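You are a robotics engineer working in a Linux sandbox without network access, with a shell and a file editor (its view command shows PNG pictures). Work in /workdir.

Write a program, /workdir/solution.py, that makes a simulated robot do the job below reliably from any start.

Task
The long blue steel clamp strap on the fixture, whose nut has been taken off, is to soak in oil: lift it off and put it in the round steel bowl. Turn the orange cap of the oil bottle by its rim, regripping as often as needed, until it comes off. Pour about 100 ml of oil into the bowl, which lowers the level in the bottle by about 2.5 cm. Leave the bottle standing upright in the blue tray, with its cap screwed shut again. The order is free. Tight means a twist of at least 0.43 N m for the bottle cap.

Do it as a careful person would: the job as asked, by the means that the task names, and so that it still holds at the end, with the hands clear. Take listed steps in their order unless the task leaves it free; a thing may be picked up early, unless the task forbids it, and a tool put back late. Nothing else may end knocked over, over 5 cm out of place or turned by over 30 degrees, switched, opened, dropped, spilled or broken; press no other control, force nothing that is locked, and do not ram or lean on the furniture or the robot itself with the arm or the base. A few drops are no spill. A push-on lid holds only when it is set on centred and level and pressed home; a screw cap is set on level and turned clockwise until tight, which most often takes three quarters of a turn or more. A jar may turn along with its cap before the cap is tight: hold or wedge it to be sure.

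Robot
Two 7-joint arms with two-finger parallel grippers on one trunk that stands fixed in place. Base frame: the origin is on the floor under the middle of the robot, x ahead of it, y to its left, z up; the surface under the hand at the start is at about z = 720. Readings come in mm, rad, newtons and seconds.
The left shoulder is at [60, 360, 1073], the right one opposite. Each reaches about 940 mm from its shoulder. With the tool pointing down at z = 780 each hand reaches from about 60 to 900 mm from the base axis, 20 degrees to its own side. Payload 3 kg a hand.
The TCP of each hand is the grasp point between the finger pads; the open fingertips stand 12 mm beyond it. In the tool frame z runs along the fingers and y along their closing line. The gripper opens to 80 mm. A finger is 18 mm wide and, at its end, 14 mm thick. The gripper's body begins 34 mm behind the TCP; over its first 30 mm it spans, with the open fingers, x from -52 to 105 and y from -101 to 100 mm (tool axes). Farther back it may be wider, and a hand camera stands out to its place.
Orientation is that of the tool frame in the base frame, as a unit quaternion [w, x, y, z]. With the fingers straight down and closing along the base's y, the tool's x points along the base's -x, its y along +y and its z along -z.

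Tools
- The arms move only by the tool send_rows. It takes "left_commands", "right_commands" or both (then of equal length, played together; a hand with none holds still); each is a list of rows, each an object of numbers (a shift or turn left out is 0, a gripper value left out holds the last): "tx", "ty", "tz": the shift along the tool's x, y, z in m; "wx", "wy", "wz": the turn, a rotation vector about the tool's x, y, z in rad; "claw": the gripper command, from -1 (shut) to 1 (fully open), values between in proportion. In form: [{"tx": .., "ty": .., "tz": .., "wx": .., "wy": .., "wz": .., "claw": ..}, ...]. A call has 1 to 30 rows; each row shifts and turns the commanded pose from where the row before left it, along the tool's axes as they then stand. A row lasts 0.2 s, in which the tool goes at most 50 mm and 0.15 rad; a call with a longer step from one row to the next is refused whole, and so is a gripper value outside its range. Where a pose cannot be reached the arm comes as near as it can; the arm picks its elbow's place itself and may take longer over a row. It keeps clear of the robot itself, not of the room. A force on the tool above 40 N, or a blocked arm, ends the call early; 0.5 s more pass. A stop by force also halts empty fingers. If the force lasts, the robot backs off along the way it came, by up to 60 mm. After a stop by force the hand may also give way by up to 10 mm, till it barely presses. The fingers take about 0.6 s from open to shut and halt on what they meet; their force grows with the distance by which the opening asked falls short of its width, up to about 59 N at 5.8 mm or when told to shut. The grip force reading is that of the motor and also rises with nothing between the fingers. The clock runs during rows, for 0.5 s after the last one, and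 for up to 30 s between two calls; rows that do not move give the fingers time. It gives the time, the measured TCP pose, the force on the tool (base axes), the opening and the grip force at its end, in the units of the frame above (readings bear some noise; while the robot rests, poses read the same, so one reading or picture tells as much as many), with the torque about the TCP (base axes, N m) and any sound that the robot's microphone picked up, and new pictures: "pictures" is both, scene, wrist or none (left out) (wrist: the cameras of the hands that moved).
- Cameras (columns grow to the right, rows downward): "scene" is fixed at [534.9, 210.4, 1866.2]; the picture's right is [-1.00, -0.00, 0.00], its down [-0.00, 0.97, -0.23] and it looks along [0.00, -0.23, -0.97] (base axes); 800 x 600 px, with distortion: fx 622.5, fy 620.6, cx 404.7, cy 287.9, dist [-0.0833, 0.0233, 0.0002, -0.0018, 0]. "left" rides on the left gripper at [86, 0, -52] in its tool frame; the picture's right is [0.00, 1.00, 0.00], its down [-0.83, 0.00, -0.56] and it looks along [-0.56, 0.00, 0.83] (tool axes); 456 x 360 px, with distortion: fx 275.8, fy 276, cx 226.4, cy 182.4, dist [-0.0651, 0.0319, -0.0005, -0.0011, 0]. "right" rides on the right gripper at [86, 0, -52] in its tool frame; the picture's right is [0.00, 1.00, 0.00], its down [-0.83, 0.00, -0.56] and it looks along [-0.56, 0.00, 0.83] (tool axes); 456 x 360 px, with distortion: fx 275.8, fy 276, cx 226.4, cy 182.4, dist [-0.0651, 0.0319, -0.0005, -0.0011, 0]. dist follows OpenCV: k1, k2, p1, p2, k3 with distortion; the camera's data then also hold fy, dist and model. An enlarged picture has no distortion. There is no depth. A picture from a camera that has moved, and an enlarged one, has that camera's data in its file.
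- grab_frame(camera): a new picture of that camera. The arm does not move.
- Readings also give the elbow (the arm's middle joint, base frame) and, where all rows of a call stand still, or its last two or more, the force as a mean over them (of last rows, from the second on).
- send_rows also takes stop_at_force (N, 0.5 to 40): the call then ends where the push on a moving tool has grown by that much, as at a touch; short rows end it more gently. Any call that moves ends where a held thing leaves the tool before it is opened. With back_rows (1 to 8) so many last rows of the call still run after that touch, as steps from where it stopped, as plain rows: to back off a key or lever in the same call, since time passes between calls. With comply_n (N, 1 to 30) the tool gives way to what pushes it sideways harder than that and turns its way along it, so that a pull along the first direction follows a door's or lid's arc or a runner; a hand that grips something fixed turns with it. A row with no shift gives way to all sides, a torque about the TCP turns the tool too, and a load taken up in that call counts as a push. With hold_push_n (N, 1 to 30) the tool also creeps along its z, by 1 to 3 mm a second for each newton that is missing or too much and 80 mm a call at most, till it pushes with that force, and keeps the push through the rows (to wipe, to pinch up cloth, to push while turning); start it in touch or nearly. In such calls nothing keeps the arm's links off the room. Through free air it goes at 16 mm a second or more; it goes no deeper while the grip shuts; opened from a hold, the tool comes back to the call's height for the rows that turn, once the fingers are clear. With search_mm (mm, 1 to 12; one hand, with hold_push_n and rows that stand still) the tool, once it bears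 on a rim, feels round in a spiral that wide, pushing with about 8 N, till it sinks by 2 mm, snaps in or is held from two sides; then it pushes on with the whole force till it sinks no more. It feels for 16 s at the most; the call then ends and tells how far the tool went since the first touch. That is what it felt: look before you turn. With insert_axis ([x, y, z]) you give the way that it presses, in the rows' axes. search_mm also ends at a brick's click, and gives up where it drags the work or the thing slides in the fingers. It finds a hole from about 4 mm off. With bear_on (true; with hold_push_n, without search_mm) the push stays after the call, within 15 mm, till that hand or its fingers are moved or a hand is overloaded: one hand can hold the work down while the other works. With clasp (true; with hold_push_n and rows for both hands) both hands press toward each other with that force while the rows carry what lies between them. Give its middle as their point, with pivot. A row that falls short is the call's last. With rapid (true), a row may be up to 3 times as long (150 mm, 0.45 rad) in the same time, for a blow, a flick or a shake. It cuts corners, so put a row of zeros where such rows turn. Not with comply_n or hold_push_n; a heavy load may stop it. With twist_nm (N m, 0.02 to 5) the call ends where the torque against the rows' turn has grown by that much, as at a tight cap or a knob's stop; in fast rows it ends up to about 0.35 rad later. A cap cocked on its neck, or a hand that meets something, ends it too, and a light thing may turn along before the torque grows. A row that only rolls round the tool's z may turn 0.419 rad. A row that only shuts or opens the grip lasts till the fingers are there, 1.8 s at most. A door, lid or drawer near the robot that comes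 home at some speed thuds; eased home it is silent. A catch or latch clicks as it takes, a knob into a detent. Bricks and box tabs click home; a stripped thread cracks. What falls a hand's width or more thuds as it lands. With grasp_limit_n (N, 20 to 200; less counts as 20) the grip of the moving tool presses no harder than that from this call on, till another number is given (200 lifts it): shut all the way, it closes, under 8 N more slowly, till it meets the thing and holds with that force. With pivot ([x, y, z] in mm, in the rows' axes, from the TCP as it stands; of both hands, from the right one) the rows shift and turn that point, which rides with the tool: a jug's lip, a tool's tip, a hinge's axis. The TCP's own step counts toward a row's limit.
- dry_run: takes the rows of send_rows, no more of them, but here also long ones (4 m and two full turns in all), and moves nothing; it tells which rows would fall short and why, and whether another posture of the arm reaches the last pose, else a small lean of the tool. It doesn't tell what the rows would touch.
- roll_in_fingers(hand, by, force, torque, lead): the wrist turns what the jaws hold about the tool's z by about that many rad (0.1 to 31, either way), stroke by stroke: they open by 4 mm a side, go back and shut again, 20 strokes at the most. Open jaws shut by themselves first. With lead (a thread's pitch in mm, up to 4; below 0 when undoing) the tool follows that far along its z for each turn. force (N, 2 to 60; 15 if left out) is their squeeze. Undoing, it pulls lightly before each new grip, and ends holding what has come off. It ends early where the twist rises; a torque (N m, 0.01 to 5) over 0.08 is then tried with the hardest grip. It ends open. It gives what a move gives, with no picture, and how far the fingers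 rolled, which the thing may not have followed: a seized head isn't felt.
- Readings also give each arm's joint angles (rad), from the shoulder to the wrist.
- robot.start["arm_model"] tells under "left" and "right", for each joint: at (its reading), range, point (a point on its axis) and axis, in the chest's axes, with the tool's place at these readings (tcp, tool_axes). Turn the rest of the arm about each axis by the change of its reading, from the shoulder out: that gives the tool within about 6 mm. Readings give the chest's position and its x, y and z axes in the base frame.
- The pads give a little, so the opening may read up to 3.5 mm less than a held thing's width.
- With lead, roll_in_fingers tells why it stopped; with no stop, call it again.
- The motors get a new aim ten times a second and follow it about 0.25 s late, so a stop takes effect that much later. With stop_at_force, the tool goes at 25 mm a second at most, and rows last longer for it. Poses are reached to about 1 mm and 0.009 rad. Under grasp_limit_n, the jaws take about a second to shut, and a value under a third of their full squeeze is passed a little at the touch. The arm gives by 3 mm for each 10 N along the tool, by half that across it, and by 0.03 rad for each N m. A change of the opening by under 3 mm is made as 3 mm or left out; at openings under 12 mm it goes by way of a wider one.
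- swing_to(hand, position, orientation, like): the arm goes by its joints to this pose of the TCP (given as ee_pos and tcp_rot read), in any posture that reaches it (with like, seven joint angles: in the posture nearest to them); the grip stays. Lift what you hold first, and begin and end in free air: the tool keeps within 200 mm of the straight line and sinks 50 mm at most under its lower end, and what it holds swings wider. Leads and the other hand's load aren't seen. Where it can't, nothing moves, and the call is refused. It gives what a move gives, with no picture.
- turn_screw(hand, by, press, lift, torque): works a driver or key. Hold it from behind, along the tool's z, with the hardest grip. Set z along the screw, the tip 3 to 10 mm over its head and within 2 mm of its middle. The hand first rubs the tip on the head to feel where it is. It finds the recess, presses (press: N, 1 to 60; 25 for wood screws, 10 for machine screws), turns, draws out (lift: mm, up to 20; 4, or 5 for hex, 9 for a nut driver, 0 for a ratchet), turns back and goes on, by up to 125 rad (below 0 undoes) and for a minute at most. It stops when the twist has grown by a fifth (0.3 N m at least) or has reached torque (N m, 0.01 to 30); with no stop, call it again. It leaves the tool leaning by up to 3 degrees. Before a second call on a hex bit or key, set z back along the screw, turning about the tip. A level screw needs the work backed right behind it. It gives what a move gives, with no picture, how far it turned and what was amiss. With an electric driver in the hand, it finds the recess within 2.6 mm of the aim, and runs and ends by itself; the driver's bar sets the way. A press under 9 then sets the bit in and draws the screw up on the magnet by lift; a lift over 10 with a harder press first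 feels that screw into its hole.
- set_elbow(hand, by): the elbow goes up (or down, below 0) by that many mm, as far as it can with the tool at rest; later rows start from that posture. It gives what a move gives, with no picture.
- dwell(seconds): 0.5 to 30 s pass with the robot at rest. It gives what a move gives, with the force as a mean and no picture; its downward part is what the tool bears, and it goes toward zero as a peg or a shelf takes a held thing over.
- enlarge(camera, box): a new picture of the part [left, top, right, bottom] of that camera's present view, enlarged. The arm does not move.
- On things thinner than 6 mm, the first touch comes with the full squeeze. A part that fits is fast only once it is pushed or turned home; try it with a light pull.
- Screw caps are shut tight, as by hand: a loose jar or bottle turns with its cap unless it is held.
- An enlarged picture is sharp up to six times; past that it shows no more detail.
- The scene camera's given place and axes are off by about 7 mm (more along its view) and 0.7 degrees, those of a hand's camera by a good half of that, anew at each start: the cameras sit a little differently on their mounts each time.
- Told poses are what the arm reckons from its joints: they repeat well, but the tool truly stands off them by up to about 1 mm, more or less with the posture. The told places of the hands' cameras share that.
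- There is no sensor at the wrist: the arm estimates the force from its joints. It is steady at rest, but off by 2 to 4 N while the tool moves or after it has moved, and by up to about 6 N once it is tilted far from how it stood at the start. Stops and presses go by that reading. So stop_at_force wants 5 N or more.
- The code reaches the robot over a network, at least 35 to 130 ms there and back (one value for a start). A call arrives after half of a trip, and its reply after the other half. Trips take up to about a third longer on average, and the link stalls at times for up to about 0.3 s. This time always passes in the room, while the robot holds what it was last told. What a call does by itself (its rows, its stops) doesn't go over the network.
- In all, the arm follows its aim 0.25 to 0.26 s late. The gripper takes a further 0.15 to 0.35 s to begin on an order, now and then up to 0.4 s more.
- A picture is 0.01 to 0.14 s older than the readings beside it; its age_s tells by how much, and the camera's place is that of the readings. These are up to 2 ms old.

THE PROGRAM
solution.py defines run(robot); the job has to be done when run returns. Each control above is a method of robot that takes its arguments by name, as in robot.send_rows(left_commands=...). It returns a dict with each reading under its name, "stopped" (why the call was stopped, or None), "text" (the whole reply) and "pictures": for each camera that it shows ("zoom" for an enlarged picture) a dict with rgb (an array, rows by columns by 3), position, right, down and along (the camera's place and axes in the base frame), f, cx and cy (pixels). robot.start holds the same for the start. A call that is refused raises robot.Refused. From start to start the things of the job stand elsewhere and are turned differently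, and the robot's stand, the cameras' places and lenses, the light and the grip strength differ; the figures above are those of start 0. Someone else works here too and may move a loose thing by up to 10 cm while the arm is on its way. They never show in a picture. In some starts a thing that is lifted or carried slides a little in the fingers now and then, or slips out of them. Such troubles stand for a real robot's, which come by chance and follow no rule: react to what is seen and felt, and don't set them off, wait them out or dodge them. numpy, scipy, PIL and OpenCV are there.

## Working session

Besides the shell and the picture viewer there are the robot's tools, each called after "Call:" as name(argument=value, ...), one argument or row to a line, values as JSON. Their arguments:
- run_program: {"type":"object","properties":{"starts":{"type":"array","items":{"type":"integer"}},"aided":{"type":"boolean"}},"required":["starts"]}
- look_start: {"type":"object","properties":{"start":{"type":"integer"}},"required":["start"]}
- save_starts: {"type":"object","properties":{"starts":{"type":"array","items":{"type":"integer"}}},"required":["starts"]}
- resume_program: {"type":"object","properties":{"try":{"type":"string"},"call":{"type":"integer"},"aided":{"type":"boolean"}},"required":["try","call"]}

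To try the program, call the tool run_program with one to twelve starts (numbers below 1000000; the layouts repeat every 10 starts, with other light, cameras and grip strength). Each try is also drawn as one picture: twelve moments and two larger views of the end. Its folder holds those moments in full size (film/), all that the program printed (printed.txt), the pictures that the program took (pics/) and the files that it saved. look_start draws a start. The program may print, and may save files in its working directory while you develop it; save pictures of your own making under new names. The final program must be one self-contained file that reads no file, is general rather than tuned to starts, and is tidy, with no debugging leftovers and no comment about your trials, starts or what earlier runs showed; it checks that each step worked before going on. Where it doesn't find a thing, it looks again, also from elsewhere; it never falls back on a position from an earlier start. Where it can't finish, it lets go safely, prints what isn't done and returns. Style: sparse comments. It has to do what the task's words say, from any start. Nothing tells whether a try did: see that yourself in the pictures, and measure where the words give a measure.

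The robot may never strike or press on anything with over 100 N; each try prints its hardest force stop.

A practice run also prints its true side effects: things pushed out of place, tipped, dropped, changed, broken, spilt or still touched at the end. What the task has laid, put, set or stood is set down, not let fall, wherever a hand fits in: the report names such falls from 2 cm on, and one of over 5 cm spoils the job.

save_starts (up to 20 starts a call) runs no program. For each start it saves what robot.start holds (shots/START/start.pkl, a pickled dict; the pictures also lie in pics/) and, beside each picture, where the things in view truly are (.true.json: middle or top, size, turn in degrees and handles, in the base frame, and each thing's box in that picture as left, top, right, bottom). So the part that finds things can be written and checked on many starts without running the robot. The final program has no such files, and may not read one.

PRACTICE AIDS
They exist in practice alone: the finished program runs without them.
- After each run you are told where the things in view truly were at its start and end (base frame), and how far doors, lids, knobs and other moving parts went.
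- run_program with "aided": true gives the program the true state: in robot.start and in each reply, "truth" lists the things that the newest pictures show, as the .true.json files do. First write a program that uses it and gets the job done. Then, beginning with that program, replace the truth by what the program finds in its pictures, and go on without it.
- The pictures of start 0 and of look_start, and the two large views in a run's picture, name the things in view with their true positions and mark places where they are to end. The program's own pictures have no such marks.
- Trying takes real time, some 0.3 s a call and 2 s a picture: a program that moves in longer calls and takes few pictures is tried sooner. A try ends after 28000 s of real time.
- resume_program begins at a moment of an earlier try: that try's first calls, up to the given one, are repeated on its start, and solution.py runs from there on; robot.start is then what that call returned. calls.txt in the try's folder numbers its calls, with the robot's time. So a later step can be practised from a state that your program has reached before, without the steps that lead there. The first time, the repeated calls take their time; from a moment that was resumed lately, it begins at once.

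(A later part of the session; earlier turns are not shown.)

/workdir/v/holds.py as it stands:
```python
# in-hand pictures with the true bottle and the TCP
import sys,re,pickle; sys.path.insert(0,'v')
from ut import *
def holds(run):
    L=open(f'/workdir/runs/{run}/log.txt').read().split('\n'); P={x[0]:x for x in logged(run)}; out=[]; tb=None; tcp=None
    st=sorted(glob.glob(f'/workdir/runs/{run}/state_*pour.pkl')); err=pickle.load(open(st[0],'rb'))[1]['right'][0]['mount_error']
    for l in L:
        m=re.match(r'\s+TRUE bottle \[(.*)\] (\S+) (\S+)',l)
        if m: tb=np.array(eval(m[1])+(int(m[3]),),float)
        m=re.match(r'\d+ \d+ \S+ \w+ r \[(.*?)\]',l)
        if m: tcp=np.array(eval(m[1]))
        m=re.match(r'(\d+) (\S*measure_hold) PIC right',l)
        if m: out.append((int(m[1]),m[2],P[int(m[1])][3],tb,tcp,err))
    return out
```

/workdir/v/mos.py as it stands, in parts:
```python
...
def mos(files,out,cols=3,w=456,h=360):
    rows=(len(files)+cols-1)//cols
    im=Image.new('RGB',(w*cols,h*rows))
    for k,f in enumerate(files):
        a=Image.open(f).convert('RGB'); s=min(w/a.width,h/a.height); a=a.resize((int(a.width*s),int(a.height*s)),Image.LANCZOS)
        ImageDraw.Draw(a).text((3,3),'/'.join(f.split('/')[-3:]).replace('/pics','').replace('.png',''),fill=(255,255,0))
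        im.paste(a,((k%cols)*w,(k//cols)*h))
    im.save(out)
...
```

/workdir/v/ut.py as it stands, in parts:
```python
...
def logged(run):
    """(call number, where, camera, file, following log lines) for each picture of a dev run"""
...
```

```bash
cd /workdir && cat src/p2_see.py
```

```text
# ---------------------------------------------------------------- seeing

CAP_ALONE = np.vstack([circle(CAP_R - 0.8, 0), circle(CAP_R, -1), circle(CAP_R, -CAP_H)])
CAP_AND_RING = np.vstack([CAP_ALONE, circle(CAP_R, RING_H - CAP_TOP_H - 0.5)])
RING = np.vstack([circle(CAP_R - 1.2 + 1.2 * np.cos(a), 1.2 * np.sin(a)) for a in rad([-80, -40, 0, 40, 80])])


class View:
    """A picture with its camera, white-balanced on the grey surroundings."""

    def __init__(self, picture, arm=None):
        self.arm = arm
        self.told_place = np.array(picture["position"], float)
        self.told_axes = np.column_stack([picture["right"], picture["down"], picture["along"]])
        self.f = picture["f"]
        self.K = np.array([[self.f, 0, picture["cx"]], [0, picture.get("fy", self.f), picture["cy"]], [0, 0, 1]])
        self.dist = np.array(picture.get("dist", np.zeros(5)), float)
        rgb = cv2.GaussianBlur(np.asarray(picture["rgb"], np.float32), (0, 0), 0.7)
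        grey = rgb.mean(2)
        usable = (grey > 40) & (rgb.max(2) < 240)
        self.rgb = rgb / np.median(rgb[usable] / grey[usable, None], 0) if usable.any() else rgb
        self.glare = rgb[..., :2].max(2) > 215
        self.size = grey.shape

    @property
    def camera(self):
        error = np.zeros(6) if self.arm is None else self.arm.mount_error
        return self.told_place + self.told_axes @ error[:3], self.told_axes @ turn(error[3:])

    def scale(self, point):
        """Millimetres per pixel at a point."""
        place, axes = self.camera
        return max((point - place) @ axes[:, 2], 1.0) / self.f

    def project(self, points):
        place, axes = self.camera
        local = (points - place) @ axes
        flat = local[..., :2] / np.maximum(local[..., 2:], 1.0)
        x, y = flat[..., 0], flat[..., 1]
        r = np.minimum(x * x + y * y, 2.0)
        k1, k2, p1, p2, k3 = self.dist
        gain = 1 + r * (k1 + r * (k2 + r * k3))
        bent = np.stack([x * gain + 2 * p1 * x * y + p2 * (r + 2 * x * x),
                         y * gain + 2 * p2 * x * y + p1 * (r + 2 * y * y)], -1)
        return np.clip(bent * self.K.diagonal()[:2] + self.K[:2, 2], -5e3, 5e3)

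    def on_plane(self, pixels, z):
        """Where the rays through the pixels meet the height z."""
        place, axes = self.camera
        flat = cv2.undistortPoints(np.asarray(pixels, float).reshape(-1, 1, 2), self.K, self.dist)[:, 0]
        rays = np.column_stack([flat, np.ones(len(flat))]) @ axes.T
        return place + rays * ((z - place[2]) / np.minimum(rays[:, 2:], -1e-3))

    def shows(self, pixels, margin=1.5):
        far = np.array(self.size[::-1]) - 1 - margin
        return ((pixels > margin) & (pixels < far)).all(-1)

    def share_shown(self, points):
        """How much of the outline of the points lies in the picture."""
        hull = cv2.convexHull(self.project(points).astype(np.float32))
        frame = np.float32([[0, 0], [1, 0], [1, 1], [0, 1]] * np.array(self.size[::-1]))
        return cv2.intersectConvexConvex(hull, frame)[0] / max(cv2.contourArea(hull), 1.0)

    def sample(self, image, points):
        """The image's values at a grid of points, and which of them are in the picture."""
        pixels = self.project(points).astype(np.float32)
        return cv2.remap(image, pixels[..., 0], pixels[..., 1], cv2.INTER_LINEAR), self.shows(pixels)

    def mask(self, colour):
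        r, g, b = np.moveaxis(cv2.GaussianBlur(self.rgb, (0, 0), 1.0) if colour == "violet" else self.rgb, 2, 0)
        if colour == "orange":
            core = (r - b > 0.40 * r + 4) & (g > 0.5 * r) & (g < 0.93 * r) & (g - b > 0.9 * (r - g))
            half_way = (r - b > 0.5 * ndimage.maximum_filter(r - b, 7)) & (g - b > 0.8 * (r - g))
            return ndimage.binary_erosion(core, iterations=2, border_value=1) | ndimage.binary_dilation(core, iterations=2) & half_way
        if colour == "blue":
            return (b - r > 0.22 * b + 3) & (g - r > 0.2 * (b - r)) & ~self.glare
        return (b - (r + g) / 2 > 0.035 * (r + g + b) + 0.8) & (g - r < 0.42 * (b - r) + 1) & ~self.glare

    def blobs(self, colour, join=3):
        mask = cv2.morphologyEx(self.mask(colour).astype(np.uint8), cv2.MORPH_CLOSE, np.ones((join, join), np.uint8))
        mask = cv2.morphologyEx(mask, cv2.MORPH_OPEN, cv2.getStructuringElement(cv2.MORPH_ELLIPSE, (3, 3)))
        contours, _ = cv2.findContours(mask, cv2.RETR_EXTERNAL, cv2.CHAIN_APPROX_NONE)
        return [Blob(self, c) for c in contours if cv2.contourArea(c) > 40]


class Blob:
    """A patch of one colour, to be compared with the outline of a convex shape."""

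    def __init__(self, view, contour):
        self.view, self.contour = view, contour
        edge = contour[:, 0].astype(float)
        edge = edge[view.shows(edge)]
        self.edge = edge[::max(1, len(edge) // 120)]

    def outer(self):
        """The patch without its dents, where something may hide a part of it."""
        hull = cv2.convexHull(self.contour)
        whole = Blob(self.view, hull)
        whole.edge = self.edge[[cv2.pointPolygonTest(hull, tuple(p), True) < 1.6 for p in self.edge]]
        return whole

    def footprint(self, z):
        """Middle, length, width and heading of the patch, taken to lie at the height z."""
        flat = self.view.on_plane(self.contour[:, 0], z)[:, :2].astype(np.float32)
        (x, y), (a, b), angle = cv2.minAreaRect(flat)
        return vec(x, y, z), max(a, b), min(a, b), rad(angle + (90 if b > a else 0))

    def gaps(self, points):
        """How far each edge pixel lies outside the outline of the points, in pixels."""
        pixels = self.view.project(points)
        hull = pixels[cv2.convexHull(pixels.astype(np.float32), returnPoints=False)[:, 0]]
        along = np.roll(hull, -1, 0) - hull
        normal = along[:, ::-1] * [1, -1] / (np.linalg.norm(along, axis=1)[:, None] + 1e-9)
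        return (self.edge @ normal.T - (hull * normal).sum(1)).max(1) + 0.5

    def match(self, points):
        """The share of the shape's outline that the patch fills, and the share of the patch inside it."""
        shape, patch = np.zeros((2, *self.view.size), np.uint8)
        cv2.fillConvexPoly(shape, cv2.convexHull(self.view.project(points).round().astype(np.int32)), 1)
        cv2.drawContours(patch, [self.contour], -1, 1, -1)
        both = int((shape & patch).sum())
        return both / max(int(shape.sum()), 1), both / int(patch.sum())


def fit(blobs, shape_at, guess, spread):
    """The values near guess (give or take spread) for which shape_at(values) has the blobs' outlines."""
    guess, spread = np.array(guess, float), np.array(spread, float)

    def misfit(x, softness):
        points = shape_at(guess + x[:-1] * spread)
        parts = [x]
        for blob in blobs:
            gaps = (blob.gaps(points) - 0.5 * x[-1]) / softness
            parts.append(np.sign(gaps) * np.sqrt(np.log1p(gaps ** 2)) * softness * 5 / np.sqrt(len(gaps) + 1))
        return np.concatenate(parts)

    x = np.zeros(len(guess) + 1)
    for softness in (4.0, 1.0):
        x = optimize.least_squares(misfit, x + 1e-3, args=(softness,), diff_step=1e-3, xtol=1e-4, ftol=1e-4,
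                                   max_nfev=30).x
    return guess + x[:-1] * spread


def box_at(size):
    return lambda v: corners(size) @ turn([0, 0, v[3]]).T + v[:3]


def see_box(blobs, size, z):
    """Middle and heading of the box of this size, its middle at the height z, that best matches a patch, or None."""
    best, best_score = None, 0.7
    for blob in blobs:
        blob = blob.outer()
        middle, length, width, yaw = blob.footprint(z)
        sized = 0.6 * size[0] < length < 1.5 * size[0] and 0.4 * size[1] < width < size[1] + 70
        if len(blob.edge) < 15 or not sized or np.hypot(*middle[:2]) > REACH:
            continue
        for first_yaw in [yaw] if size[0] > 2 * size[1] else [yaw, yaw + np.pi / 2]:
            found = fit([blob], box_at(size), [*middle, first_yaw], [30, 30, 1, 0.5])
            points = box_at(size)(found)
            fill, inside = blob.match(points)
            if inside > 0.8 and fill * inside > best_score and blob.view.share_shown(points) > 0.8:
                best, best_score = found, fill * inside
    return best


def see_strap(view, floors=(STRAP_SEAT,)):
    """Middle and heading of the strap lying at one of these heights, or None."""
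    blobs = view.blobs("violet", 5)
    for floor in floors:
        found = see_box(blobs, STRAP, floor + STRAP[2] / 2)
        if found is not None and (floor < STRAP_SEAT or found[0] > BENCH_DEPTH):
            return np.r_[found[:3], wrap(found[3] + np.pi / 2, np.pi) - np.pi / 2]
    return None


def see_strap_in(view, bowl):
    """Whether the strap lies across the bowl's floor; the walls are left out, as they mirror it."""
    x, y = np.meshgrid(*[np.arange(-72.0, 73.0)] * 2)
    violet, _ = view.sample(view.mask("violet").astype(np.float32), np.dstack([x, y, 0 * x]) + at_height(bowl, BOWL_FLOOR + STRAP[2]))
    return 0.5 < violet[np.hypot(x, y) < 72].sum() / (144 * STRAP[1]) < 1.4


def see_tray(view, near=None):
    """Middle and heading of the tray, or None; near a given place it may show in several parts."""
    z = TABLE + TRAY[2] / 2
    blobs = [blob for blob in view.blobs("blue", 5) if 100 < blob.footprint(z)[0][0] < BENCH_DEPTH]
    parts = [blob.contour for blob in blobs if near is not None and apart(blob.footprint(z)[0], near) < 200]
    return see_box(blobs + ([Blob(view, np.vstack(parts))] if len(parts) > 1 else []), TRAY, z)


def see_cap(view, z=TABLE + CAP_TOP_H, shape=CAP_AND_RING):
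    """The middle of the cap's top at about the height z and its patch in the view, or None."""
    best, best_score = None, 0.72
    for blob in view.blobs("orange"):
        pixel, sides, _ = cv2.minAreaRect(blob.contour)
        middle = view.on_plane(pixel, z - 9)[0]
        if len(blob.edge) < 12 or not 28 < max(sides) * view.scale(middle) < 70 or np.hypot(*middle[:2]) > REACH:
            continue
        top = fit([blob], lambda v: shape + v, at_height(middle, z), [20, 20, 1])
        fill, inside = blob.match(shape + top)
        if fill * inside > best_score and view.shows(view.project(shape + top), 0).all():
            best, best_score = (top, blob), fill * inside
    return best


def fit_part(blob, shape, guess, spread, axes=np.eye(3)):
    """The place near guess where a shape has the outline of a partly hidden patch, and how well."""
    blob = blob.outer()
    if len(blob.edge) < 12:
        return guess, 0.0
    place = guess + axes @ fit([blob], lambda v: (shape + v) @ axes.T + guess, np.zeros(3), spread)
    points = shape @ axes.T + place
    width = np.ptp(blob.edge, axis=0).max() / np.ptp(blob.view.project(points), axis=0).max()
    return place, np.mean(abs(blob.gaps(points)) < 2.0) * min(width, 1 / width)


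def see_part(view, shape, guess, spread, axes=np.eye(3)):
    """The place of an orange part that is known to lie near guess, or None."""
    fits = [fit_part(blob, shape, guess, spread, axes) for blob in view.blobs("orange")
            if apart(blob.contour[:, 0].mean(0), view.project(guess)) * view.scale(guess) < 35]
    place, score = max(fits, key=lambda found: found[1], default=(None, 0))
    return place if score > 0.6 else None


def see_ring(view, near, reach=150):
    """The middle of the ring on the open bottle's neck within reach of a place, or None."""
    fits = []
    for blob in view.blobs("orange"):
        pixel, sides, _ = cv2.minAreaRect(blob.contour)
        middle = view.on_plane(pixel, near[2])[0]
        if apart(middle, near) < reach and 30 < max(sides) * view.scale(middle) < 48:
            fits.append(fit_part(blob, RING, middle, [20, 20, 1]))
    place, score = max(fits, key=lambda found: found[1], default=(None, 0))
    return place if score > 0.7 else None


def see_held_ring(view, near):
    """The middle of the ring on the bottle between the fingers, at or below a place, or None."""
    place, axes = view.camera
    best, best_score = None, 0.7
    for blob in view.blobs("orange"):
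        x, y, width, height = cv2.boundingRect(blob.contour)
        ray = axes @ np.linalg.solve(view.K, [x + width / 2, y + height - 0.12 * width, 1])
        guess, blob = place + ray * 2 * CAP_R * view.f / width, blob.outer()
        if apart(guess, near) > 30 or len(blob.edge) < 12:
            continue
        for shape in (RING, np.vstack([RING, CAP_ALONE + (CAP_TOP_H - RING_H) * UP])):
            def shape_at(values):
                return shape @ turn(values[3] * axes[:, 0]).T + values[:3]

            values = fit([blob], shape_at, [*guess, 0], [10, 10, 10, 0.05])
            fill = np.ptp(blob.edge[:, 0]) / np.ptp(view.project(shape_at(values))[:, 0])
            score = np.mean(abs(blob.gaps(shape_at(values))) < 2.0) * min(fill, 1 / fill)
            if score > best_score:
                best, best_score = values[:3], score
    return best


def see_cap_gap(view, ring):
    """How much bare neck shows above the ring, seen from the side, at the most."""
    pitch, sides = 0.2, np.linspace(-0.8, 0.8, 21)
    rim = ring + CAP_R * np.array([heading(bearing(view.camera[0] - ring) + side) for side in sides])
    orange, _ = view.sample(view.mask("orange").astype(np.float32), rim + np.arange(1, 10, pitch)[:, None, None] * UP)
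    return float(ndimage.median_filter((1 - orange).sum(0) * pitch, 7).max())


def see_level(view, foot):
    """Height of the oil above the foot of an upright bottle, from the step that it makes on the far wall."""
    pitch, sides = 0.25, np.linspace(-1.1, 1.1, 45)
    heights = np.arange(0.0, 140.0, pitch)
    rim = foot + OIL_R * np.array([heading(bearing(foot - view.camera[0]) + side) for side in sides])
    green = np.log(view.rgb[..., 1] + 5).astype(np.float32)

    def band(wall, low, high):
        mean = ndimage.uniform_filter1d(wall, int((high - low) / pitch), axis=0)
        return ndimage.shift(mean, (-(low + high) / 2 / pitch, 0), order=1, mode="nearest")

    best, best_score = None, 0.06
    for slant in np.arange(-9.0, 9.1, 1.5):
        wall, _ = view.sample(green, rim + (heights[:, None] + slant * np.sin(sides))[..., None] * UP)
        steps = band(wall, 0.5, 3) - np.maximum(band(wall, -3, -0.5), band(wall, -24, -12))
        score = np.clip(steps, -0.1, 0.4).mean(1) * (heights > 25) * (heights < 130)
        if score.max() > best_score:
            edge = np.clip(band(wall, 0, 1.5) - band(wall, -1.5, 0), 0, 0.3)[:, 12:-12].mean(1)
            edge = edge * (abs(heights - heights[score.argmax()]) < 3)
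            weights = np.maximum(edge - 0.6 * edge.max(), 0) + 1e-12
            best, best_score = float(weights @ heights / weights.sum()), score.max()
    return best


def calibrate(blobs, top):
    """Fits the cap's place together with how the hand cameras that saw it sit on their mounts."""
    arms = list(dict.fromkeys(blob.view.arm for blob in blobs))

    def shape_at(values):
        for i, arm in enumerate(arms):
            arm.mount_error = values[3 + 6 * i:9 + 6 * i]
        return CAP_AND_RING + values[:3]

    values = fit(blobs, shape_at, np.r_[top[:2], TABLE + CAP_TOP_H, np.zeros(6 * len(arms))],
                 np.r_[20, 20, 1, np.tile([3, 3, 3, 0.005, 0.005, 0.005], len(arms))])
    shape_at(values)
    return values[:3]


def rim_votes(view, middle, reach, pitch):
    """For a grid of centres, how well the picture's edges follow the two circles of the bowl's rim."""
    rim = int(BOWL_OUT / pitch) + 2
    steps = np.arange(-int(reach / pitch) - rim, int(reach / pitch) + rim + 1) * pitch
    x, y = np.meshgrid(steps, steps)
    grey, seen = view.sample(np.log(view.rgb.mean(2) + 15), np.dstack([x, y, 0 * x]) + at_height(middle, BOWL_RIM))
    seen = ndimage.binary_erosion(seen, iterations=2)
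    grey = cv2.GaussianBlur(grey, (0, 0), 0.8)
    slope = (cv2.Sobel(grey, -1, 1, 0) + 1j * cv2.Sobel(grey, -1, 0, 1)) / (8 * pitch)
    edges = seen * slope ** 2 / (abs(slope) ** 2 + 0.02 ** 2)
    steps = np.arange(-rim, rim + 1) * pitch
    offset = steps[None] + 1j * steps[:, None]
    rings = sum(np.exp(-0.5 * ((abs(offset) - r) / (0.6 * pitch)) ** 2) for r in (BOWL_IN, BOWL_OUT))
    votes = signal.fftconvolve(edges, rings * np.exp(-2j * np.angle(offset)), "valid").real
    shown = signal.fftconvolve(seen.astype(float), rings, "valid")
    score = votes / np.maximum(shown, 0.7 * rings.sum())
    i, j = np.unravel_index(score.argmax(), score.shape)
    return at_height(middle, BOWL_RIM) + vec(x[0, j + rim], y[i + rim, 0], 0), score[i, j]


def rate_bowl(view, near, reach):
    """The likeliest middle of the bowl's rim within reach of a place, and how much of the rim shows there."""
    return rim_votes(view, rim_votes(view, near, reach, 3.0)[0], 6, 1.0)


def see_bowl(view, near, reach):
    middle, score = rate_bowl(view, near, reach)
    return middle if score > 0.42 else None
```

```bash
cd /workdir && cat src/p4_plan.py; cat dev.py build.py v/sum.sh v/part.sh v/lg.sh v/ed.py
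```

```text
# ---------------------------------------------------------------- planning

BENCH = [block(vec(0, 0, 0), 0, 9000, 9000, TABLE + 20),
         block(vec(1100, 0, 0), 0, 1000, 3000, TABLE + 80),
         block(vec(1060, -1100, 0), 0, 1000, 1000, TABLE + 250)]


def fixture_at(seat):
    """Distance functions of the plate, the mould and the other clamps around the strap's seat."""
    if seat is None:
        return [block(vec(1280, 0, 0), 0, 1000, 3000, STRAP_SEAT + 140)]
    centre, yaw = seat[:3], seat[3]
    along, across = heading(yaw), heading(yaw + np.pi / 2)
    return [block(centre + 265 * along + 280 * across, yaw, 600, 600, STRAP_SEAT),
            block(centre + 329 * along + 279 * across, yaw, 500, 600, STRAP_SEAT + 135),
            block(centre + 380 * across, yaw, 300, 560, STRAP_SEAT + 80)]


class Cell:
    """Where the things are, and ways for the arms between them."""

    def __init__(self, robot):
        self.link = Link(robot)
        self.left, self.right = Arm(self.link, "left"), Arm(self.link, "right")
        self.bottle = self.bowl = self.tray = self.seat = None

    def obstacles(self, arm, skip=()):
        other = self.right if arm is self.left else self.left
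        groups = {"bench": BENCH, "fixture": fixture_at(self.seat), "arm": [other.body()]}
        if self.bottle is not None and self.right.load is None:
            groups["bottle"] = [pillar(self.bottle, BOTTLE_R, self.bottle[2] + 140),
                                pillar(self.bottle, CAP_R + 5, self.bottle[2] + CAP_TOP_H)]
        if self.bowl is not None:
            groups["bowl"] = [pillar(self.bowl, BOWL_OUT, BOWL_RIM)]
        if self.tray is not None:
            groups["tray"] = [block(self.tray, self.tray[3], *TRAY[:2], TABLE + TRAY[2])]
        return [distance for name, group in groups.items() if name not in skip for distance in group]

    def ways(self, arm, goal):
        """Ways to a pose that pass over whatever may have been put in between."""
        p, R = arm.pose
        if apart(p, goal[0]) < 30 and np.linalg.norm(rotvec_of(R.T @ goal[1])) < 0.1:
            yield [goal]
        balls = HAND_BALLS if arm.load is None else np.vstack([HAND_BALLS, arm.load])
        hang = max((balls[:, 3] - balls[:, :3] @ turned[2]).max() for turned in (R, goal[1]))
        cruise = hang + TABLE + CAP_TOP_H + 25
        if arm is self.right and arm.load is not None:
            cruise = max(hang + BOWL_RIM + 15, p[2], goal[0][2])
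        halfway = R @ turn(rotvec_of(R.T @ goal[1]) / 2)
        outward = (p + goal[0]) / 2 - arm.model.shoulder
        wide = arm.model.shoulder + 450 * heading(bearing(outward))
        routes = [(0, None), (0, halfway), (0, turn(np.pi * UP) @ halfway), (130, None), (130, halfway)]
        if arm.load is None:
            routes.append((130, tool_down(bearing(outward))))
        for rise, via in routes:
            first, last = (at_height(place, max(place[2], cruise + rise)) for place in (p, goal[0]))
            middle = [] if via is None else [(at_height(wide, (first[2] + last[2]) / 2), via)]
            yield [(first, R), *middle, (last, goal[1]), goal]

    @staticmethod
    def strain(arm, postures, obstacles, load):
        """From 0 for easy postures with room to spare, up to infinity for unusable ones."""
        if postures is None:
            return np.inf
        room = min(room_left(arm.model.balls(q, load), obstacles) for q in postures)
        slack = min(arm.model.slack(q) for q in postures)
        return np.inf if room < 0 else max(0, 1 - room / 30) ** 2 + max(0, 1 - slack / 0.35) ** 2

    def choose(self, arm, options, skip=()):
        """Of options {key: (cost, poses)}, the easiest: its key and the way to its first pose, or None.

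        What is named in skip may be touched after the first pose.
        """
        everything, remaining = self.obstacles(arm), self.obstacles(arm, skip)
        load = None if "load" in skip else arm.load
        best, least = None, np.inf
        for key, (cost, poses) in sorted(options.items(), key=lambda option: option[1][0]):
            for rank, way in enumerate(self.ways(arm, poses[0])):
                total = cost + 0.05 * rank
                if total >= least:
                    break
                postures = arm.model.follow(arm.joints, way)
                total += self.strain(arm, postures, everything, arm.load)
                if total < least and len(poses) > 1:
                    total += self.strain(arm, arm.model.follow(postures[-1], poses[1:]), remaining, load)
                if total < least:
                    best, least = (key, way), total
        return best

    def go(self, arm, options, aim, skip=(), opening=None):
        """Goes to the first pose of the easiest option and returns its key."""
        for _ in range(3):
            choice = self.choose(arm, options, skip)
            if choice is None:
                break
            key, way = choice
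            speed = {} if arm.load is None else {"step": 30.0, "angle": 0.1}
            stopped = arm.move(*way, opening=opening, **speed)
            if stopped:
                arm.shift(40 * UP, step=10.0)
                raise Again(f"the {arm.side} arm was stopped on its way {aim}")
            if arm.is_at(way[-1]):
                return key
        raise NoWay(f"the {arm.side} arm has no free way {aim}")

    def park(self, arm):
        side = np.sign(arm.model.shoulder[1])
        options = {}
        for rank, angle in enumerate((0.6, 0.3, 0.9)):
            place = at_height(arm.model.shoulder + 380 * heading(side * angle), TABLE + 430)
            options[angle] = (0.2 * rank, [(place, tool_down())])
        if not any(arm.is_at(poses[0]) for _, poses in options.values()):
            self.go(arm, options, "to its rest")

    def look_at(self, arm, target, height, slants=(0.0, 0.3, 0.6), side=0.0, aim=0.0):
        """A view of a place from a height above it, by choice from the first slant and from side of the line to the arm's shoulder.

        With aim, the camera looks that far beyond the place, so that a held thing does not hide it.
        """
        target = target[:3]
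        options = {}
        for rank, slant in enumerate(slants):
            for swing in (0.0, 0.5, -0.5, 1.0, -1.0):
                yaw = bearing(arm.model.shoulder - target) + side + swing
                place = target + height * (np.tan(slant) * heading(yaw) + UP)
                pose = arm.viewpoint(place, target - aim * heading(yaw), yaw + np.pi)
                options[slant, swing] = (0.15 * rank + 0.2 * abs(swing), [pose])
        self.go(arm, options, "to look")
        return arm.look()
import sys, traceback
np.set_printoptions(precision=1, suppress=True, linewidth=200)
_log = open("log.txt", "w")
_truth, _n = {}, [0]
def log(*a): print(*a, file=_log, flush=True)
def _where():
    names = [f.name for f in traceback.extract_stack() if hasattr(Job, f.name) and f.name not in ("work", "__init__", "persist", "attempt")]
    return ">".join(names)
def _note(reply):
    for t in reply.get("truth") or []:
        if "centre" not in t or t["centre"][0] > 1030: continue
        now = np.r_[t["centre"], t.get("yaw", 0) * 0, t.get("tilt", 0)]
        old = _truth.get(t["name"])
        if old is None and t["name"] in ("long stop strap", "rinse bowl", "way oil bottle", "bottle cap", "hardware tray") or old is not None and abs(now - old).max() > 1.9:
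            log("      TRUE", t["name"].split()[-1], [int(c) for c in t["centre"]], t.get("yaw"), t.get("tilt"))
            _truth[t["name"]] = now
        _truth.setdefault(t["name"], now)
_call = Link.call
def _logged(self, name, **k):
    if not _n[0]: _note(self.readings)
    _n[0] += 1
    r = _call(self, name, **k)
    side = k.get("hand") or ("left" if "left_commands" in k else "right")
    if name == "grab_frame": log(_n[0], _where(), "PIC", k["camera"])
    else:
        extra = {a: b for a, b in r.items() if not a.startswith(("left", "right", "chest", "stopped in")) and a not in ("t", "text", "pictures", "truth") and b}
        log(_n[0], "%.0f" % r["t"], _where(), name[:4], side[0], r[side + "_ee_pos"], "o", r[side + "_opening"], "F", [round(f) for f in r[side + "_force"]], extra or "")
    _note(r)
    return r
Link.call = _logged
def _wrap(name):
    f = globals()[name]
    def g(*a, **k):
        out = f(*a, **k)
        log("     ", name, (out[0], round(out[1], 2)) if name == 'rate_bowl' else out[0] if isinstance(out, tuple) else out if name not in ("see_strap", "see_tray") or out is None else out * [1, 1, 1, 57.3])
        return out
    globals()[name] = g
for _name in [n for n in list(globals()) if n.startswith("see_") and n not in ("see_box", "see_bowl")] + ["calibrate", "rate_bowl"]: _wrap(_name)
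_tip = Job.tip
def _tipped(self, *a):
    log("      tip", [round(float(x), 3) for x in a if np.isscalar(x)], "foot", self.foot_in_hand, "flow %.4f" % self.flow)
    return _tip(self, *a)
Job.tip = _tipped
_init = Trouble.__init__
def _raised(self, *a):
    Exception.__init__(self, *a); log("!!", _n[0], type(self).__name__, *a)
Trouble.__init__ = _raised
import pickle
_persist = Job.persist
def _saved(self, step):
    state = {k: v for k, v in self.__dict__.items() if k not in ("link", "left", "right", "calibrated")}
    arms = {a.side: ({k: v for k, v in a.__dict__.items() if k not in ("link", "model")}, a.model.__dict__) for a in (self.left, self.right)}
    pickle.dump((state, arms), open(f"state_{_n[0]}_{step.__name__.strip('<>')}.pkl", "wb"))
    return _persist(self, step)
if not globals().get("NO_STATE"): Job.persist = _saved
def resumed(robot, blob):
    import base64
    state, arms = pickle.loads(base64.b64decode(blob))
    job = Job.__new__(Job); job.link = Link(robot); job.__dict__.update(state)
    for side, (a, m) in arms.items():
        arm = Arm.__new__(Arm); arm.__dict__.update(a); arm.link = job.link; arm.model = Model.__new__(Model); arm.model.__dict__.update(m); setattr(job, side, arm)
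    job.calibrated = [job.left, job.right]
    return job
_run = run
def run(robot):
    try: _run(robot)
    except Exception:
        log(traceback.format_exc()); raise
import sys,glob,base64
s=''.join(open(f).read().rstrip('\n')+'\n\n\n' for f in sorted(glob.glob('/workdir/src/p*.py'))).rstrip('\n')+'\n'
for extra in sys.argv[1:]:
    if extra.endswith('.pkl'): s+=f'\n\nSTATE = {base64.b64encode(open(extra,"rb").read())!r}\n'
    else: s+='\n\n'+open(f'/workdir/{extra}.py').read()
open('/workdir/solution.py','w').write(s); print(len(s.splitlines()),'lines')
#!/bin/bash
# sum.sh prefix : exceptions, levels, rolls per run
for d in /workdir/runs/$1_start*; do r=$(basename $d); echo "== $r lv: $(grep see_level $d/log.txt | awk '{printf "%.1f ", $2}') rolls: $(grep -o "fingers rolled': [-0-9.]*" $d/log.txt | awk '{printf "%.2f ", $3}')"; grep '!!' $d/log.txt | grep -v 'strap was not where' | cut -c1-110 | uniq -f2 -c; grep -A20 Traceback $d/log.txt | tail -4; done
#!/bin/bash
/workdir/v/lg.sh $1 '' ${5:-130} | awk -v a=$2 -v b=$3 '$1+0>=a && $1+0<=b {s=1} $1+0>b {s=0} s' | grep -v PIC | sed -e 's/np.float64//; s/array//' | awk '!/see_part/ || !seen[$0]++' | grep -E "${4:-.}"
#!/bin/bash
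# lg.sh run [grep pattern]
sed -e 's/\[\([^]]*\)\]/\1/g' -e 's/, /,/g' -e 's/  */ /g' -e 's/stopped in row//' -e 's/the force on the tool changed by as much as was asked[^}]*/FORCE/' /workdir/runs/$1/log.txt | grep -E "${2:-.}" | cut -c1-${3:-170}
G,S,A,P,J=['/workdir/src/'+f for f in ('p1_geom.py','p2_see.py','p3_arm.py','p4_plan.py','p5_job.py')]
def sub(f,old,new):
    s=open(f).read(); assert s.count(old)==1,(s.count(old),old); open(f,'w').write(s.replace(old,new))
def cut(f,a,b,new):
    s=open(f).read(); i=s.index(a); j=s.index(b,i) if b else len(s); open(f,'w').write(s[:i]+new+s[j:])
```

```bash
cd /workdir && python3 build.py dev
```

```text
1524 lines
```

Call:
run_program(
  starts=[20,31,38,40,41,42,43,44],
  aided=true,
)

```text
start 20: the program ran to its end; ended at 305 s after 129 calls; force stops 0; side effects: none; picture: runs/017_start20/film.png
truly, at the start (base frame, mm): long stop strap middle [839.0, 120.0, 950.0], turned -79.0 degrees; rinse bowl middle [426.0, 147.0, 760.0], turned 173.0 degrees; way oil bottle middle [404.0, -33.0, 814.0], turned 90.0 degrees; nut tray top [340.0, -175.0, 724.0], turned -34.0 degrees; front left clamp stud middle [845.0, 88.0, 948.0], turned -79.0 degrees; bottle cap middle [404.0, -33.0, 903.0], turned 90.0 degrees; front right flange nut middle [942.0, -403.0, 971.0], turned -79.0 degrees; tyre mould segment middle [1019.0, -132.0, 1006.0], turned -79.0 degrees
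truly, at the end (base frame, mm): long stop strap middle [420.0, 146.0, 734.0], turned 160.0 degrees; rinse bowl middle [425.0, 147.0, 760.0], turned 173.0 degrees; way oil bottle middle [341.0, -176.0, 818.0], turned 109.0 degrees; nut tray top [340.0, -175.0, 724.0], turned -34.0 degrees

start 31: the program ran to its end; ended at 351 s after 139 calls; force stops 0; side effects: none; picture: runs/017_start31/film.png
truly, at the start (base frame, mm): long stop strap middle [839.0, 120.0, 950.0], turned -79.0 degrees; rinse bowl middle [302.0, 174.0, 760.0], turned 22.0 degrees; way oil bottle middle [308.0, -84.0, 814.0], turned 53.0 degrees; nut tray top [304.0, -245.0, 724.0], turned -86.0 degrees; bottle cap middle [308.0, -84.0, 903.0], turned 53.0 degrees; front left clamp stud middle [845.0, 88.0, 948.0], turned -79.0 degrees; chip brush middle [577.0, -170.0, 728.0], turned -98.0 degrees; spanner middle [437.0, -150.0, 725.0], turned -78.0 degrees
truly, at the end (base frame, mm): rinse bowl middle [302.0, 174.0, 760.0], turned 22.0 degrees; way oil bottle middle [301.0, -245.0, 818.0], turned 44.0 degrees; nut tray top [304.0, -245.0, 724.0], turned -86.0 degrees; bottle cap middle [301.0, -245.0, 907.0], turned -51.0 degrees

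start 38: the program ran to its end; ended at 334 s after 136 calls; force stops 0; side effects: none; picture: runs/017_start38/film.png
truly, at the start (base frame, mm): long stop strap middle [839.0, 70.0, 950.0], turned -79.0 degrees; rinse bowl middle [307.0, 270.0, 760.0], turned -19.0 degrees; way oil bottle middle [249.0, -17.0, 814.0], turned -162.0 degrees; nut tray top [280.0, -254.0, 724.0], turned 179.0 degrees; front left clamp stud middle [845.0, 38.0, 948.0], turned -79.0 degrees; tyre mould segment middle [1019.0, -182.0, 1006.0], turned -79.0 degrees
truly, at the end (base frame, mm): rinse bowl middle [307.0, 270.0, 760.0], turned -19.0 degrees; way oil bottle middle [280.0, -261.0, 818.0], turned -164.0 degrees; nut tray top [280.0, -254.0, 724.0], turned 179.0 degrees; bottle cap middle [280.0, -261.0, 907.0], turned -73.0 degrees

start 40: the program ran to its end; ended at 339 s after 136 calls; force stops 0; side effects: none; picture: runs/017_start40/film.png
truly, at the start (base frame, mm): long stop strap middle [839.0, 120.0, 950.0], turned -79.0 degrees; rinse bowl middle [426.0, 147.0, 760.0], turned 173.0 degrees; way oil bottle middle [404.0, -33.0, 814.0], turned 90.0 degrees; nut tray top [340.0, -175.0, 724.0], turned -34.0 degrees; front right flange nut middle [942.0, -402.0, 971.0], turned -79.0 degrees; front right clamp stud middle [942.0, -402.0, 956.0], turned -79.0 degrees; bottle cap middle [404.0, -33.0, 903.0], turned 90.0 degrees; tyre mould segment middle [1019.0, -132.0, 1006.0], turned -79.0 degrees
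truly, at the end (base frame, mm): long stop strap middle [422.0, 147.0, 734.0], turned 180.0 degrees; rinse bowl middle [425.0, 147.0, 760.0], turned 173.0 degrees; way oil bottle middle [337.0, -174.0, 818.0], turned 108.0 degrees; nut tray top [340.0, -175.0, 724.0], turned -34.0 degrees

start 41: the program ran to its end; ended at 493 s after 161 calls; force stops 0; side effects: none; picture: runs/017_start41/film.png
truly, at the start (base frame, mm): long stop strap middle [839.0, 120.0, 950.0], turned -79.0 degrees; rinse bowl middle [302.0, 174.0, 760.0], turned 22.0 degrees; way oil bottle middle [308.0, -84.0, 814.0], turned 53.0 degrees; nut tray top [304.0, -245.0, 724.0], turned -86.0 degrees; front left clamp stud middle [845.0, 88.0, 948.0], turned -79.0 degrees; bottle cap middle [308.0, -84.0, 903.0], turned 53.0 degrees; ball-nose milling tool middle [675.0, 154.0, 750.0], turned 8.0 degrees; chip brush middle [577.0, -170.0, 728.0], turned -98.0 degrees; spanner middle [437.0, -150.0, 725.0], turned -78.0 degrees; front left flange nut middle [700.0, 350.0, 729.0], turned -90.0 degrees
truly, at the end (base frame, mm): rinse bowl middle [302.0, 174.0, 760.0], turned 22.0 degrees; way oil bottle middle [304.0, -249.0, 818.0], turned 44.0 degrees; nut tray top [304.0, -245.0, 724.0], turned -86.0 degrees; bottle cap middle [304.0, -249.0, 908.0], turned -46.0 degrees

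start 42: the program ran to its end; ended at 946 s after 271 calls; force stops 0; side effects: none; picture: runs/017_start42/film.png
truly, at the start (base frame, mm): long stop strap middle [939.0, 270.0, 950.0], turned -79.0 degrees; rinse bowl middle [482.0, 356.0, 760.0], turned 121.0 degrees; way oil bottle middle [421.0, 41.0, 814.0], turned -163.0 degrees; nut tray top [394.0, -267.0, 724.0], turned 155.0 degrees; bottle cap middle [421.0, 41.0, 903.0], turned -163.0 degrees
truly, at the end (base frame, mm): rinse bowl middle [480.0, 356.0, 760.0], turned 121.0 degrees; way oil bottle middle [393.0, -267.0, 818.0], turned -164.0 degrees; nut tray top [394.0, -267.0, 724.0], turned 155.0 degrees
Not done: screwing the cap shut, as the cap's thread did not take.

start 43: the program ran to its end; ended at 393 s after 169 calls; force stops 0; side effects: none; picture: runs/017_start43/film.png
truly, at the start (base frame, mm): long stop strap middle [839.0, 20.0, 950.0], turned -79.0 degrees; rinse bowl middle [311.0, 8.0, 760.0], turned 173.0 degrees; way oil bottle middle [366.0, -226.0, 814.0], turned 68.0 degrees; nut tray top [361.0, -627.0, 724.0], turned 176.0 degrees; bottle cap middle [366.0, -226.0, 903.0], turned 68.0 degrees
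truly, at the end (base frame, mm): rinse bowl middle [310.0, 10.0, 760.0], turned 174.0 degrees; way oil bottle middle [358.0, -639.0, 818.0], turned 105.0 degrees; nut tray top [361.0, -627.0, 724.0], turned 176.0 degrees; bottle cap middle [358.0, -639.0, 907.0], turned -27.0 degrees; hardware tray middle [361.0, -627.0, 735.0], turned 176.0 degrees

start 44: the program ran to its end; ended at 327 s after 130 calls; force stops 0; side effects: none; picture: runs/017_start44/film.png
truly, at the start (base frame, mm): long stop strap middle [839.0, 120.0, 950.0], turned -79.0 degrees; rinse bowl middle [461.0, 163.0, 760.0], turned 71.0 degrees; way oil bottle middle [253.0, 98.0, 814.0], turned -133.0 degrees; nut tray top [411.0, -406.0, 724.0], turned 108.0 degrees; bottle cap middle [253.0, 98.0, 903.0], turned -133.0 degrees; front left clamp stud middle [845.0, 88.0, 948.0], turned -79.0 degrees; ball-nose milling tool middle [675.0, 154.0, 750.0], turned 8.0 degrees
truly, at the end (base frame, mm): long stop strap middle [459.0, 166.0, 734.0], turned 120.0 degrees; rinse bowl middle [461.0, 163.0, 760.0], turned 71.0 degrees; way oil bottle middle [412.0, -409.0, 818.0], turned -148.0 degrees; nut tray top [411.0, -406.0, 724.0], turned 108.0 degrees; bottle cap middle [412.0, -409.0, 907.0], turned -80.0 degrees
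```

```bash
cd /workdir; v/sum.sh 017; for s in 20 31 42; do grep -c . runs/017_start$s/log.txt; done; v/lg.sh 017_start42 'see_cap_gap|roll|!!' 150 | head -40
```

```text
== 017_start20 lv: 95.4 95.4 74.9 74.8 71.9 71.8  rolls: -5.58 4.31 0.04 
== 017_start31 lv: 95.3 95.3 76.6 76.5 74.2 74.2 70.5 70.5  rolls: -7.68 4.01 0.04 
== 017_start38 lv: 80.9 80.9 62.3 62.4 57.5 57.5 56.6 56.6  rolls: -4.89 4.17 0.02 
== 017_start40 lv: 91.7 91.7 76.0 76.0 70.2 70.2 67.2 67.2  rolls: -6.28 4.29 0.02 
== 017_start41 lv: 85.1 85.2 74.8 74.8 70.8 70.8 64.7 64.6 64.8 64.9 66.4 66.5 60.2 60.2  rolls: -7.68 3.98 0.02 
== 017_start42 lv: 81.5 81.6 63.5 63.6 58.0 57.6  rolls: -5.76 4.29 -5.76 4.31 -5.58 4.29 -5.58 4.29 -5.58 4.29 -5.58 4.29 -5.58 4.29 -5.58 4.29 -5.58 4.29 -5.58 
      9 !! 110 Again the cap's thread did not take
== 017_start43 lv: 78.6 78.6 60.3 60.3 55.8 55.8 53.5 53.5  rolls: -5.76 4.21 0.02 
      1 !! 66 Slipped the right hand lost what it held
      2 !! 77 Again the bottle was not where it had been seen
== 017_start44 lv: 87.4 87.4 70.1 70.1 63.0 62.9  rolls: -6.46 4.15 0.04 
233
257
500
!! 20 Again the strap was not where it had been seen
52 138 open_bottle>unscrew>roll_cap roll l 421.6,41.4,917.3 o 34.4 F 0,0,0 {'stopped': 'it has come off its thread and is still held','fingers rolled'
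99 255 close_bottle>seat_cap>roll_cap roll l 420.9,40.6,908.9 o 52.9 F -1,0,1 {'stopped': 'the twist at the wrist rose to the torque asked for','finge
 see_cap_gap 8.40000057220459
106 286 close_bottle>unscrew>roll_cap roll l 420.5,40.4,915.6 o 34.4 F 2,0,-1 {'stopped': 'it has come off its thread and is still held','fingers roll
!! 110 Again the cap's thread did not take
116 329 close_bottle>seat_cap>roll_cap roll l 421.3,39.6,907.8 o 52.9 F -3,0,0 {'stopped': 'the twist at the wrist rose to the torque asked for','fing
 see_cap_gap 8.199999809265137
123 360 close_bottle>unscrew>roll_cap roll l 421.1,40.2,915.5 o 34.4 F 0,-2,-2 {'stopped': 'it has come off its thread and is still held','fingers rol
!! 127 Again the cap's thread did not take
133 403 close_bottle>seat_cap>roll_cap roll l 421.8,40.2,908.0 o 52.9 F -1,-2,1 {'stopped': 'the twist at the wrist rose to the torque asked for','fin
 see_cap_gap 8.199999809265137
140 434 close_bottle>unscrew>roll_cap roll l 420.5,39.9,916.0 o 34.4 F 0,-3,-2 {'stopped': 'it has come off its thread and is still held','fingers rol
!! 144 Again the cap's thread did not take
150 478 close_bottle>seat_cap>roll_cap roll l 421.2,39.2,908.4 o 53.1 F -1,0,1 {'stopped': 'the twist at the wrist rose to the torque asked for','fing
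 see_cap_gap 8.199999809265137
157 509 close_bottle>unscrew>roll_cap roll l 421.1,40.4,915.5 o 34.4 F -1,-2,-1 {'stopped': 'it has come off its thread and is still held','fingers ro
!! 161 Again the cap's thread did not take
167 552 close_bottle>seat_cap>roll_cap roll l 421.6,40.4,907.9 o 53.1 F -1,-4,0 {'stopped': 'the twist at the wrist rose to the torque asked for','fin
 see_cap_gap 8.199999809265137
174 583 close_bottle>unscrew>roll_cap roll l 421.4,40.8,914.8 o 34.4 F -2,-1,-1 {'stopped': 'it has come off its thread and is still held','fingers ro
!! 178 Again the cap's thread did not take
184 626 close_bottle>seat_cap>roll_cap roll l 421.6,39.8,908.0 o 52.9 F -2,-1,0 {'stopped': 'the twist at the wrist rose to the torque asked for','fin
 see_cap_gap 8.199999809265137
191 657 close_bottle>unscrew>roll_cap roll l 421.3,39.8,915.5 o 34.4 F 0,-3,-1 {'stopped': 'it has come off its thread and is still held','fingers rol
!! 195 Again the cap's thread did not take
201 701 close_bottle>seat_cap>roll_cap roll l 421.8,40.5,907.6 o 52.9 F -1,-1,0 {'stopped': 'the twist at the wrist rose to the torque asked for','fin
 see_cap_gap 8.199999809265137
208 732 close_bottle>unscrew>roll_cap roll l 421.8,39.9,915.7 o 34.4 F -2,1,-1 {'stopped': 'it has come off its thread and is still held','fingers rol
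!! 212 Again the cap's thread did not take
218 775 close_bottle>seat_cap>roll_cap roll l 422.0,40.3,908.6 o 52.9 F -1,-1,-1 {'stopped': 'the twist at the wrist rose to the torque asked for','fi
 see_cap_gap 8.199999809265137
225 806 close_bottle>unscrew>roll_cap roll l 421.9,40.5,915.1 o 34.4 F 0,-2,0 {'stopped': 'it has come off its thread and is still held','fingers roll
!! 229 Again the cap's thread did not take
235 849 close_bottle>seat_cap>roll_cap roll l 421.9,39.7,907.6 o 52.9 F -1,-2,0 {'stopped': 'the twist at the wrist rose to the torque asked for','fin
 see_cap_gap 4.849999904632568
242 880 close_bottle>unscrew>roll_cap roll l 421.7,39.9,914.6 o 34.4 F 0,-4,-1 {'stopped': 'it has come off its thread and is still held','fingers rol
!! 246 Again the cap's thread did not take
```

```bash
cd /workdir && v/part.sh 017_start42 88 103 . 170; ls runs/017_start42/pics | tr '\n' ' ' | cut -c1-900; cat v/t_gap.py | head -40; cat v/mos.py v/ut.py
```

```text
88 214 close_bottle>rest_bottle>stand_bottle send r 420.7,36.7,818.0 o 70.8 F 0,-2,0 {'stopped': " 14 (right hand): FORCE}
 TRUE bottle 421,41,814 -164.0 0
 see_held_ring 420.9 40.9 891.7
90 215 close_bottle>rest_bottle>stand_bottle send r 420.7,36.7,818.1 o 80.0 F 0,-3,2 
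 see_held_ring 421.1 40.9 891.6
92 216 close_bottle>rest_bottle>grip_bottle send r 420.3,34.9,817.9 o 80.0 F 0,-3,2 
93 218 close_bottle>rest_bottle>grip_bottle send r 420.6,34.8,817.9 o 70.8 F 0,-3,2 
 see_held_ring 421.2 40.9 891.7
95 223 close_bottle>seat_cap>over_neck>go send l 419.9,39.8,962.3 o 34.2 F -1,-2,1 
 TRUE cap 420,40,957 13.0 1
 see_part 419.8 39.5 965.5
97 224 close_bottle>seat_cap send l 421.0,40.7,935.5 o 34.2 F 0,-1,0 
 TRUE cap 421,41,930 13.0 1
98 227 close_bottle>seat_cap send l 421.2,40.4,911.6 o 34.2 F -1,-1,2 {'stopped': " 9 (left hand): FORCE}
 TRUE cap 421,40,907 13.0 0
99 255 close_bottle>seat_cap>roll_cap roll l 420.9,40.6,908.9 o 52.9 F -1,0,1 {'stopped': 'the twist at the wrist rose to the torque asked for','fingers rolled': 4.294,'s
 TRUE cap 421,39,904 113.0 1
100 256 close_bottle>seat_cap send l 421.5,40.8,959.1 o 52.9 F -1,-1,-3 
 see_held_ring 421.5 39.3 897.7
 see_cap_gap 8.40000057220459
102 258 close_bottle>unscrew>grip_cap>over_neck>go send l 420.3,39.5,962.8 o 52.9 F 0,-2,1 
 see_cap 421.2 38.9 911.5
000_left.json 000_left.png 000_right.json 000_right.png 000_scene.json 000_scene.png 004_scene.json 004_scene.png 006_right.json 006_right.png 009_right.json 009_right.png 011_right.json 011_right.png 015_left.json 015_left.png 018_left.json 018_left.png 020_left.json 020_left.png 023_left.json 023_left.png 026_left.json 026_left.png 028_left.json 028_left.png 039_left.json 039_left.png 050_left.json 050_left.png 054_right.json 054_right.png 056_right.json 056_right.png 064_left.json 064_left.png 072_right.json 072_right.png 076_left.json 076_left.png 077_right.json 077_right.png 080_right.json 080_right.png 084_right.json 084_right.png 085_right.json 085_right.png 087_left.json 087_left.png 094_right.json 094_right.png 095_right.json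 095_right.png 097_left.json 097_left.png 103_right.json 103_right.png 104_right.json 104_right.png 105_right.json 105_right.png 108_right.json 108_right.pn
import sys,time; sys.path.insert(0,'v')
from holds import *
g=src(); globals().update(g); np.set_printoptions(precision=1,suppress=True,linewidth=200)
class A: pass
for run in sys.argv[1:]:
    out=[]
    for n,w,f,tb,tcp,err in holds(run):
        a=A(); a.mount_error=err; v=View(load(f),a); r=see_held_ring(v,tcp)
        out.append('None' if r is None else '%s%.0f/%.1f'%('CAP ' if 'put_away' in w else '',np.linalg.norm(r-tb[:3]-76.5*UP),see_cap_gap(v,r)))
    print(run,*out[:1],*out[-5:])
import sys,glob
from PIL import Image,ImageDraw
def mos(files,out,cols=3,w=456,h=360):
    rows=(len(files)+cols-1)//cols
    im=Image.new('RGB',(w*cols,h*rows))
    for k,f in enumerate(files):
        a=Image.open(f).convert('RGB'); s=min(w/a.width,h/a.height); a=a.resize((int(a.width*s),int(a.height*s)),Image.LANCZOS)
        ImageDraw.Draw(a).text((3,3),'/'.join(f.split('/')[-3:]).replace('/pics','').replace('.png',''),fill=(255,255,0))
        im.paste(a,((k%cols)*w,(k//cols)*h))
    im.save(out)
if __name__=='__main__':
    mos(sys.argv[5:],sys.argv[1],int(sys.argv[2]),int(sys.argv[3]),int(sys.argv[4]))
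import json,numpy as np,cv2,sys
sys.path.insert(0,'/workdir')
def load(f):
    c=json.load(open(f+'.json')); c['rgb']=cv2.imread(f+'.png')[...,::-1].copy()
    for k in('position','right','down','along'): c[k]=np.array(c[k],float)
    return c
def save(f,im): cv2.imwrite(f,np.ascontiguousarray(im[...,::-1]))
import glob,os
def truth(L):
    th={}
    for f in glob.glob('/workdir/shots/*/pics/000_*.true.json'):
        if int(f.split('/')[3])%10==L%10:
            for t in json.load(open(f))['things']: th[t['name']]=t
    return th
def pics(run): return [f[:-4] for f in sorted(glob.glob(f'/workdir/runs/{run}/pics/*.png'))]
def src():
    g={}
    for f in sorted(glob.glob('/workdir/src/p*.py')): exec(compile(open(f).read(),f,'exec'),g)
    return g
def logged(run):
    """(call number, where, camera, file, following log lines) for each picture of a dev run"""
    L=open(f'/workdir/runs/{run}/log.txt').read().split('\n'); fs=[f for f in pics(run) if '/000_' not in f]; out=[]
    for i,l in enumerate(L):
        if ' PIC ' in l:
            w=l.split(); j=i+1
            while j<len(L) and L[j].startswith(' '): j+=1
            out.append((int(w[0]),w[1],w[-1],fs[len(out)] if len(out)<len(fs) else None,L[i+1:j]))
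    return out
```

```bash
cd /workdir && python3 - <<'E'
import sys; sys.path.insert(0,'v')
from ut import *
from mos import mos
L=logged('017_start42')
fs=[]
for n,w,c,f,ls in L:
    if c=='right' and 45<n<122: print(n,w,f[-12:],[l.strip() for l in ls]); fs.append(f+'.png')
mos(fs[-6:],'/tmp/m.png',3)
E
```

```text
56 open_bottle>unscrew>measure_hold cs/072_right ['see_held_ring [422.2  41.5 891.6]']
60 pour>lift_bottle>measure_hold cs/077_right ['see_held_ring [422.2  41.4 891.7]']
63 pour>to_bowl>measure_hold cs/080_right ['see_held_ring [422.7  41.7 992.1]']
66 pour>oil_left>measure_hold cs/084_right ['see_held_ring [ 391.9  360.5 1031.5]', 'see_level 81.50682328893129']
67 pour>oil_left>measure_hold cs/085_right ['see_held_ring [ 391.9  360.6 1031.5]', 'see_level 81.58472039331212', 'tip [1.0, 314.183, 70.0] foot [-96.7   0.7   4.7] flow 0.0100']
74 pour>oil_left>measure_hold cs/094_right ['see_held_ring [ 391.1  359.4 1032.6]', 'see_level 63.516235926389946']
75 pour>oil_left>measure_hold cs/095_right ['see_held_ring [ 391.2  359.4 1032.6]', 'see_level 63.633013703870894', 'tip [1.0, 242.298, 28.115] foot [-96.7   0.9   4.5] flow 0.0105']
82 pour>oil_left>measure_hold cs/103_right ['see_held_ring [ 392.6  359.5 1033.4]', 'see_level 57.96051574847686']
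83 pour>oil_left>measure_hold cs/104_right ['see_held_ring [ 392.5  359.6 1033.4]', 'see_level 57.64712602013112']
84 close_bottle>rest_bottle>hover_bottle>measure_hold cs/105_right ['see_held_ring [ 392.6  359.6 1033.3]']
86 close_bottle>rest_bottle>stand_bottle>measure_hold cs/108_right ['see_held_ring [420.9  42.4 990.5]']
89 close_bottle>rest_bottle>stand_bottle>measure_hold cs/111_right ['see_held_ring [420.9  40.9 891.7]']
91 close_bottle>rest_bottle>measure_hold cs/113_right ['see_held_ring [421.1  40.9 891.6]']
94 close_bottle>seat_cap>measure_hold cs/116_right ['see_held_ring [421.2  40.9 891.7]']
101 close_bottle>cap_is_home>measure_hold cs/125_right ['see_held_ring [421.5  39.3 897.7]', 'see_cap_gap 8.40000057220459']
110 close_bottle>unscrew>measure_hold cs/135_right ['see_held_ring [421.4  40.5 891.9]']
111 close_bottle>seat_cap>measure_hold cs/136_right ['see_held_ring [421.4  40.5 891.9]']
118 close_bottle>cap_is_home>measure_hold cs/145_right ['see_held_ring [421.8  39.7 897.7]', 'see_cap_gap 8.199999809265137']
```

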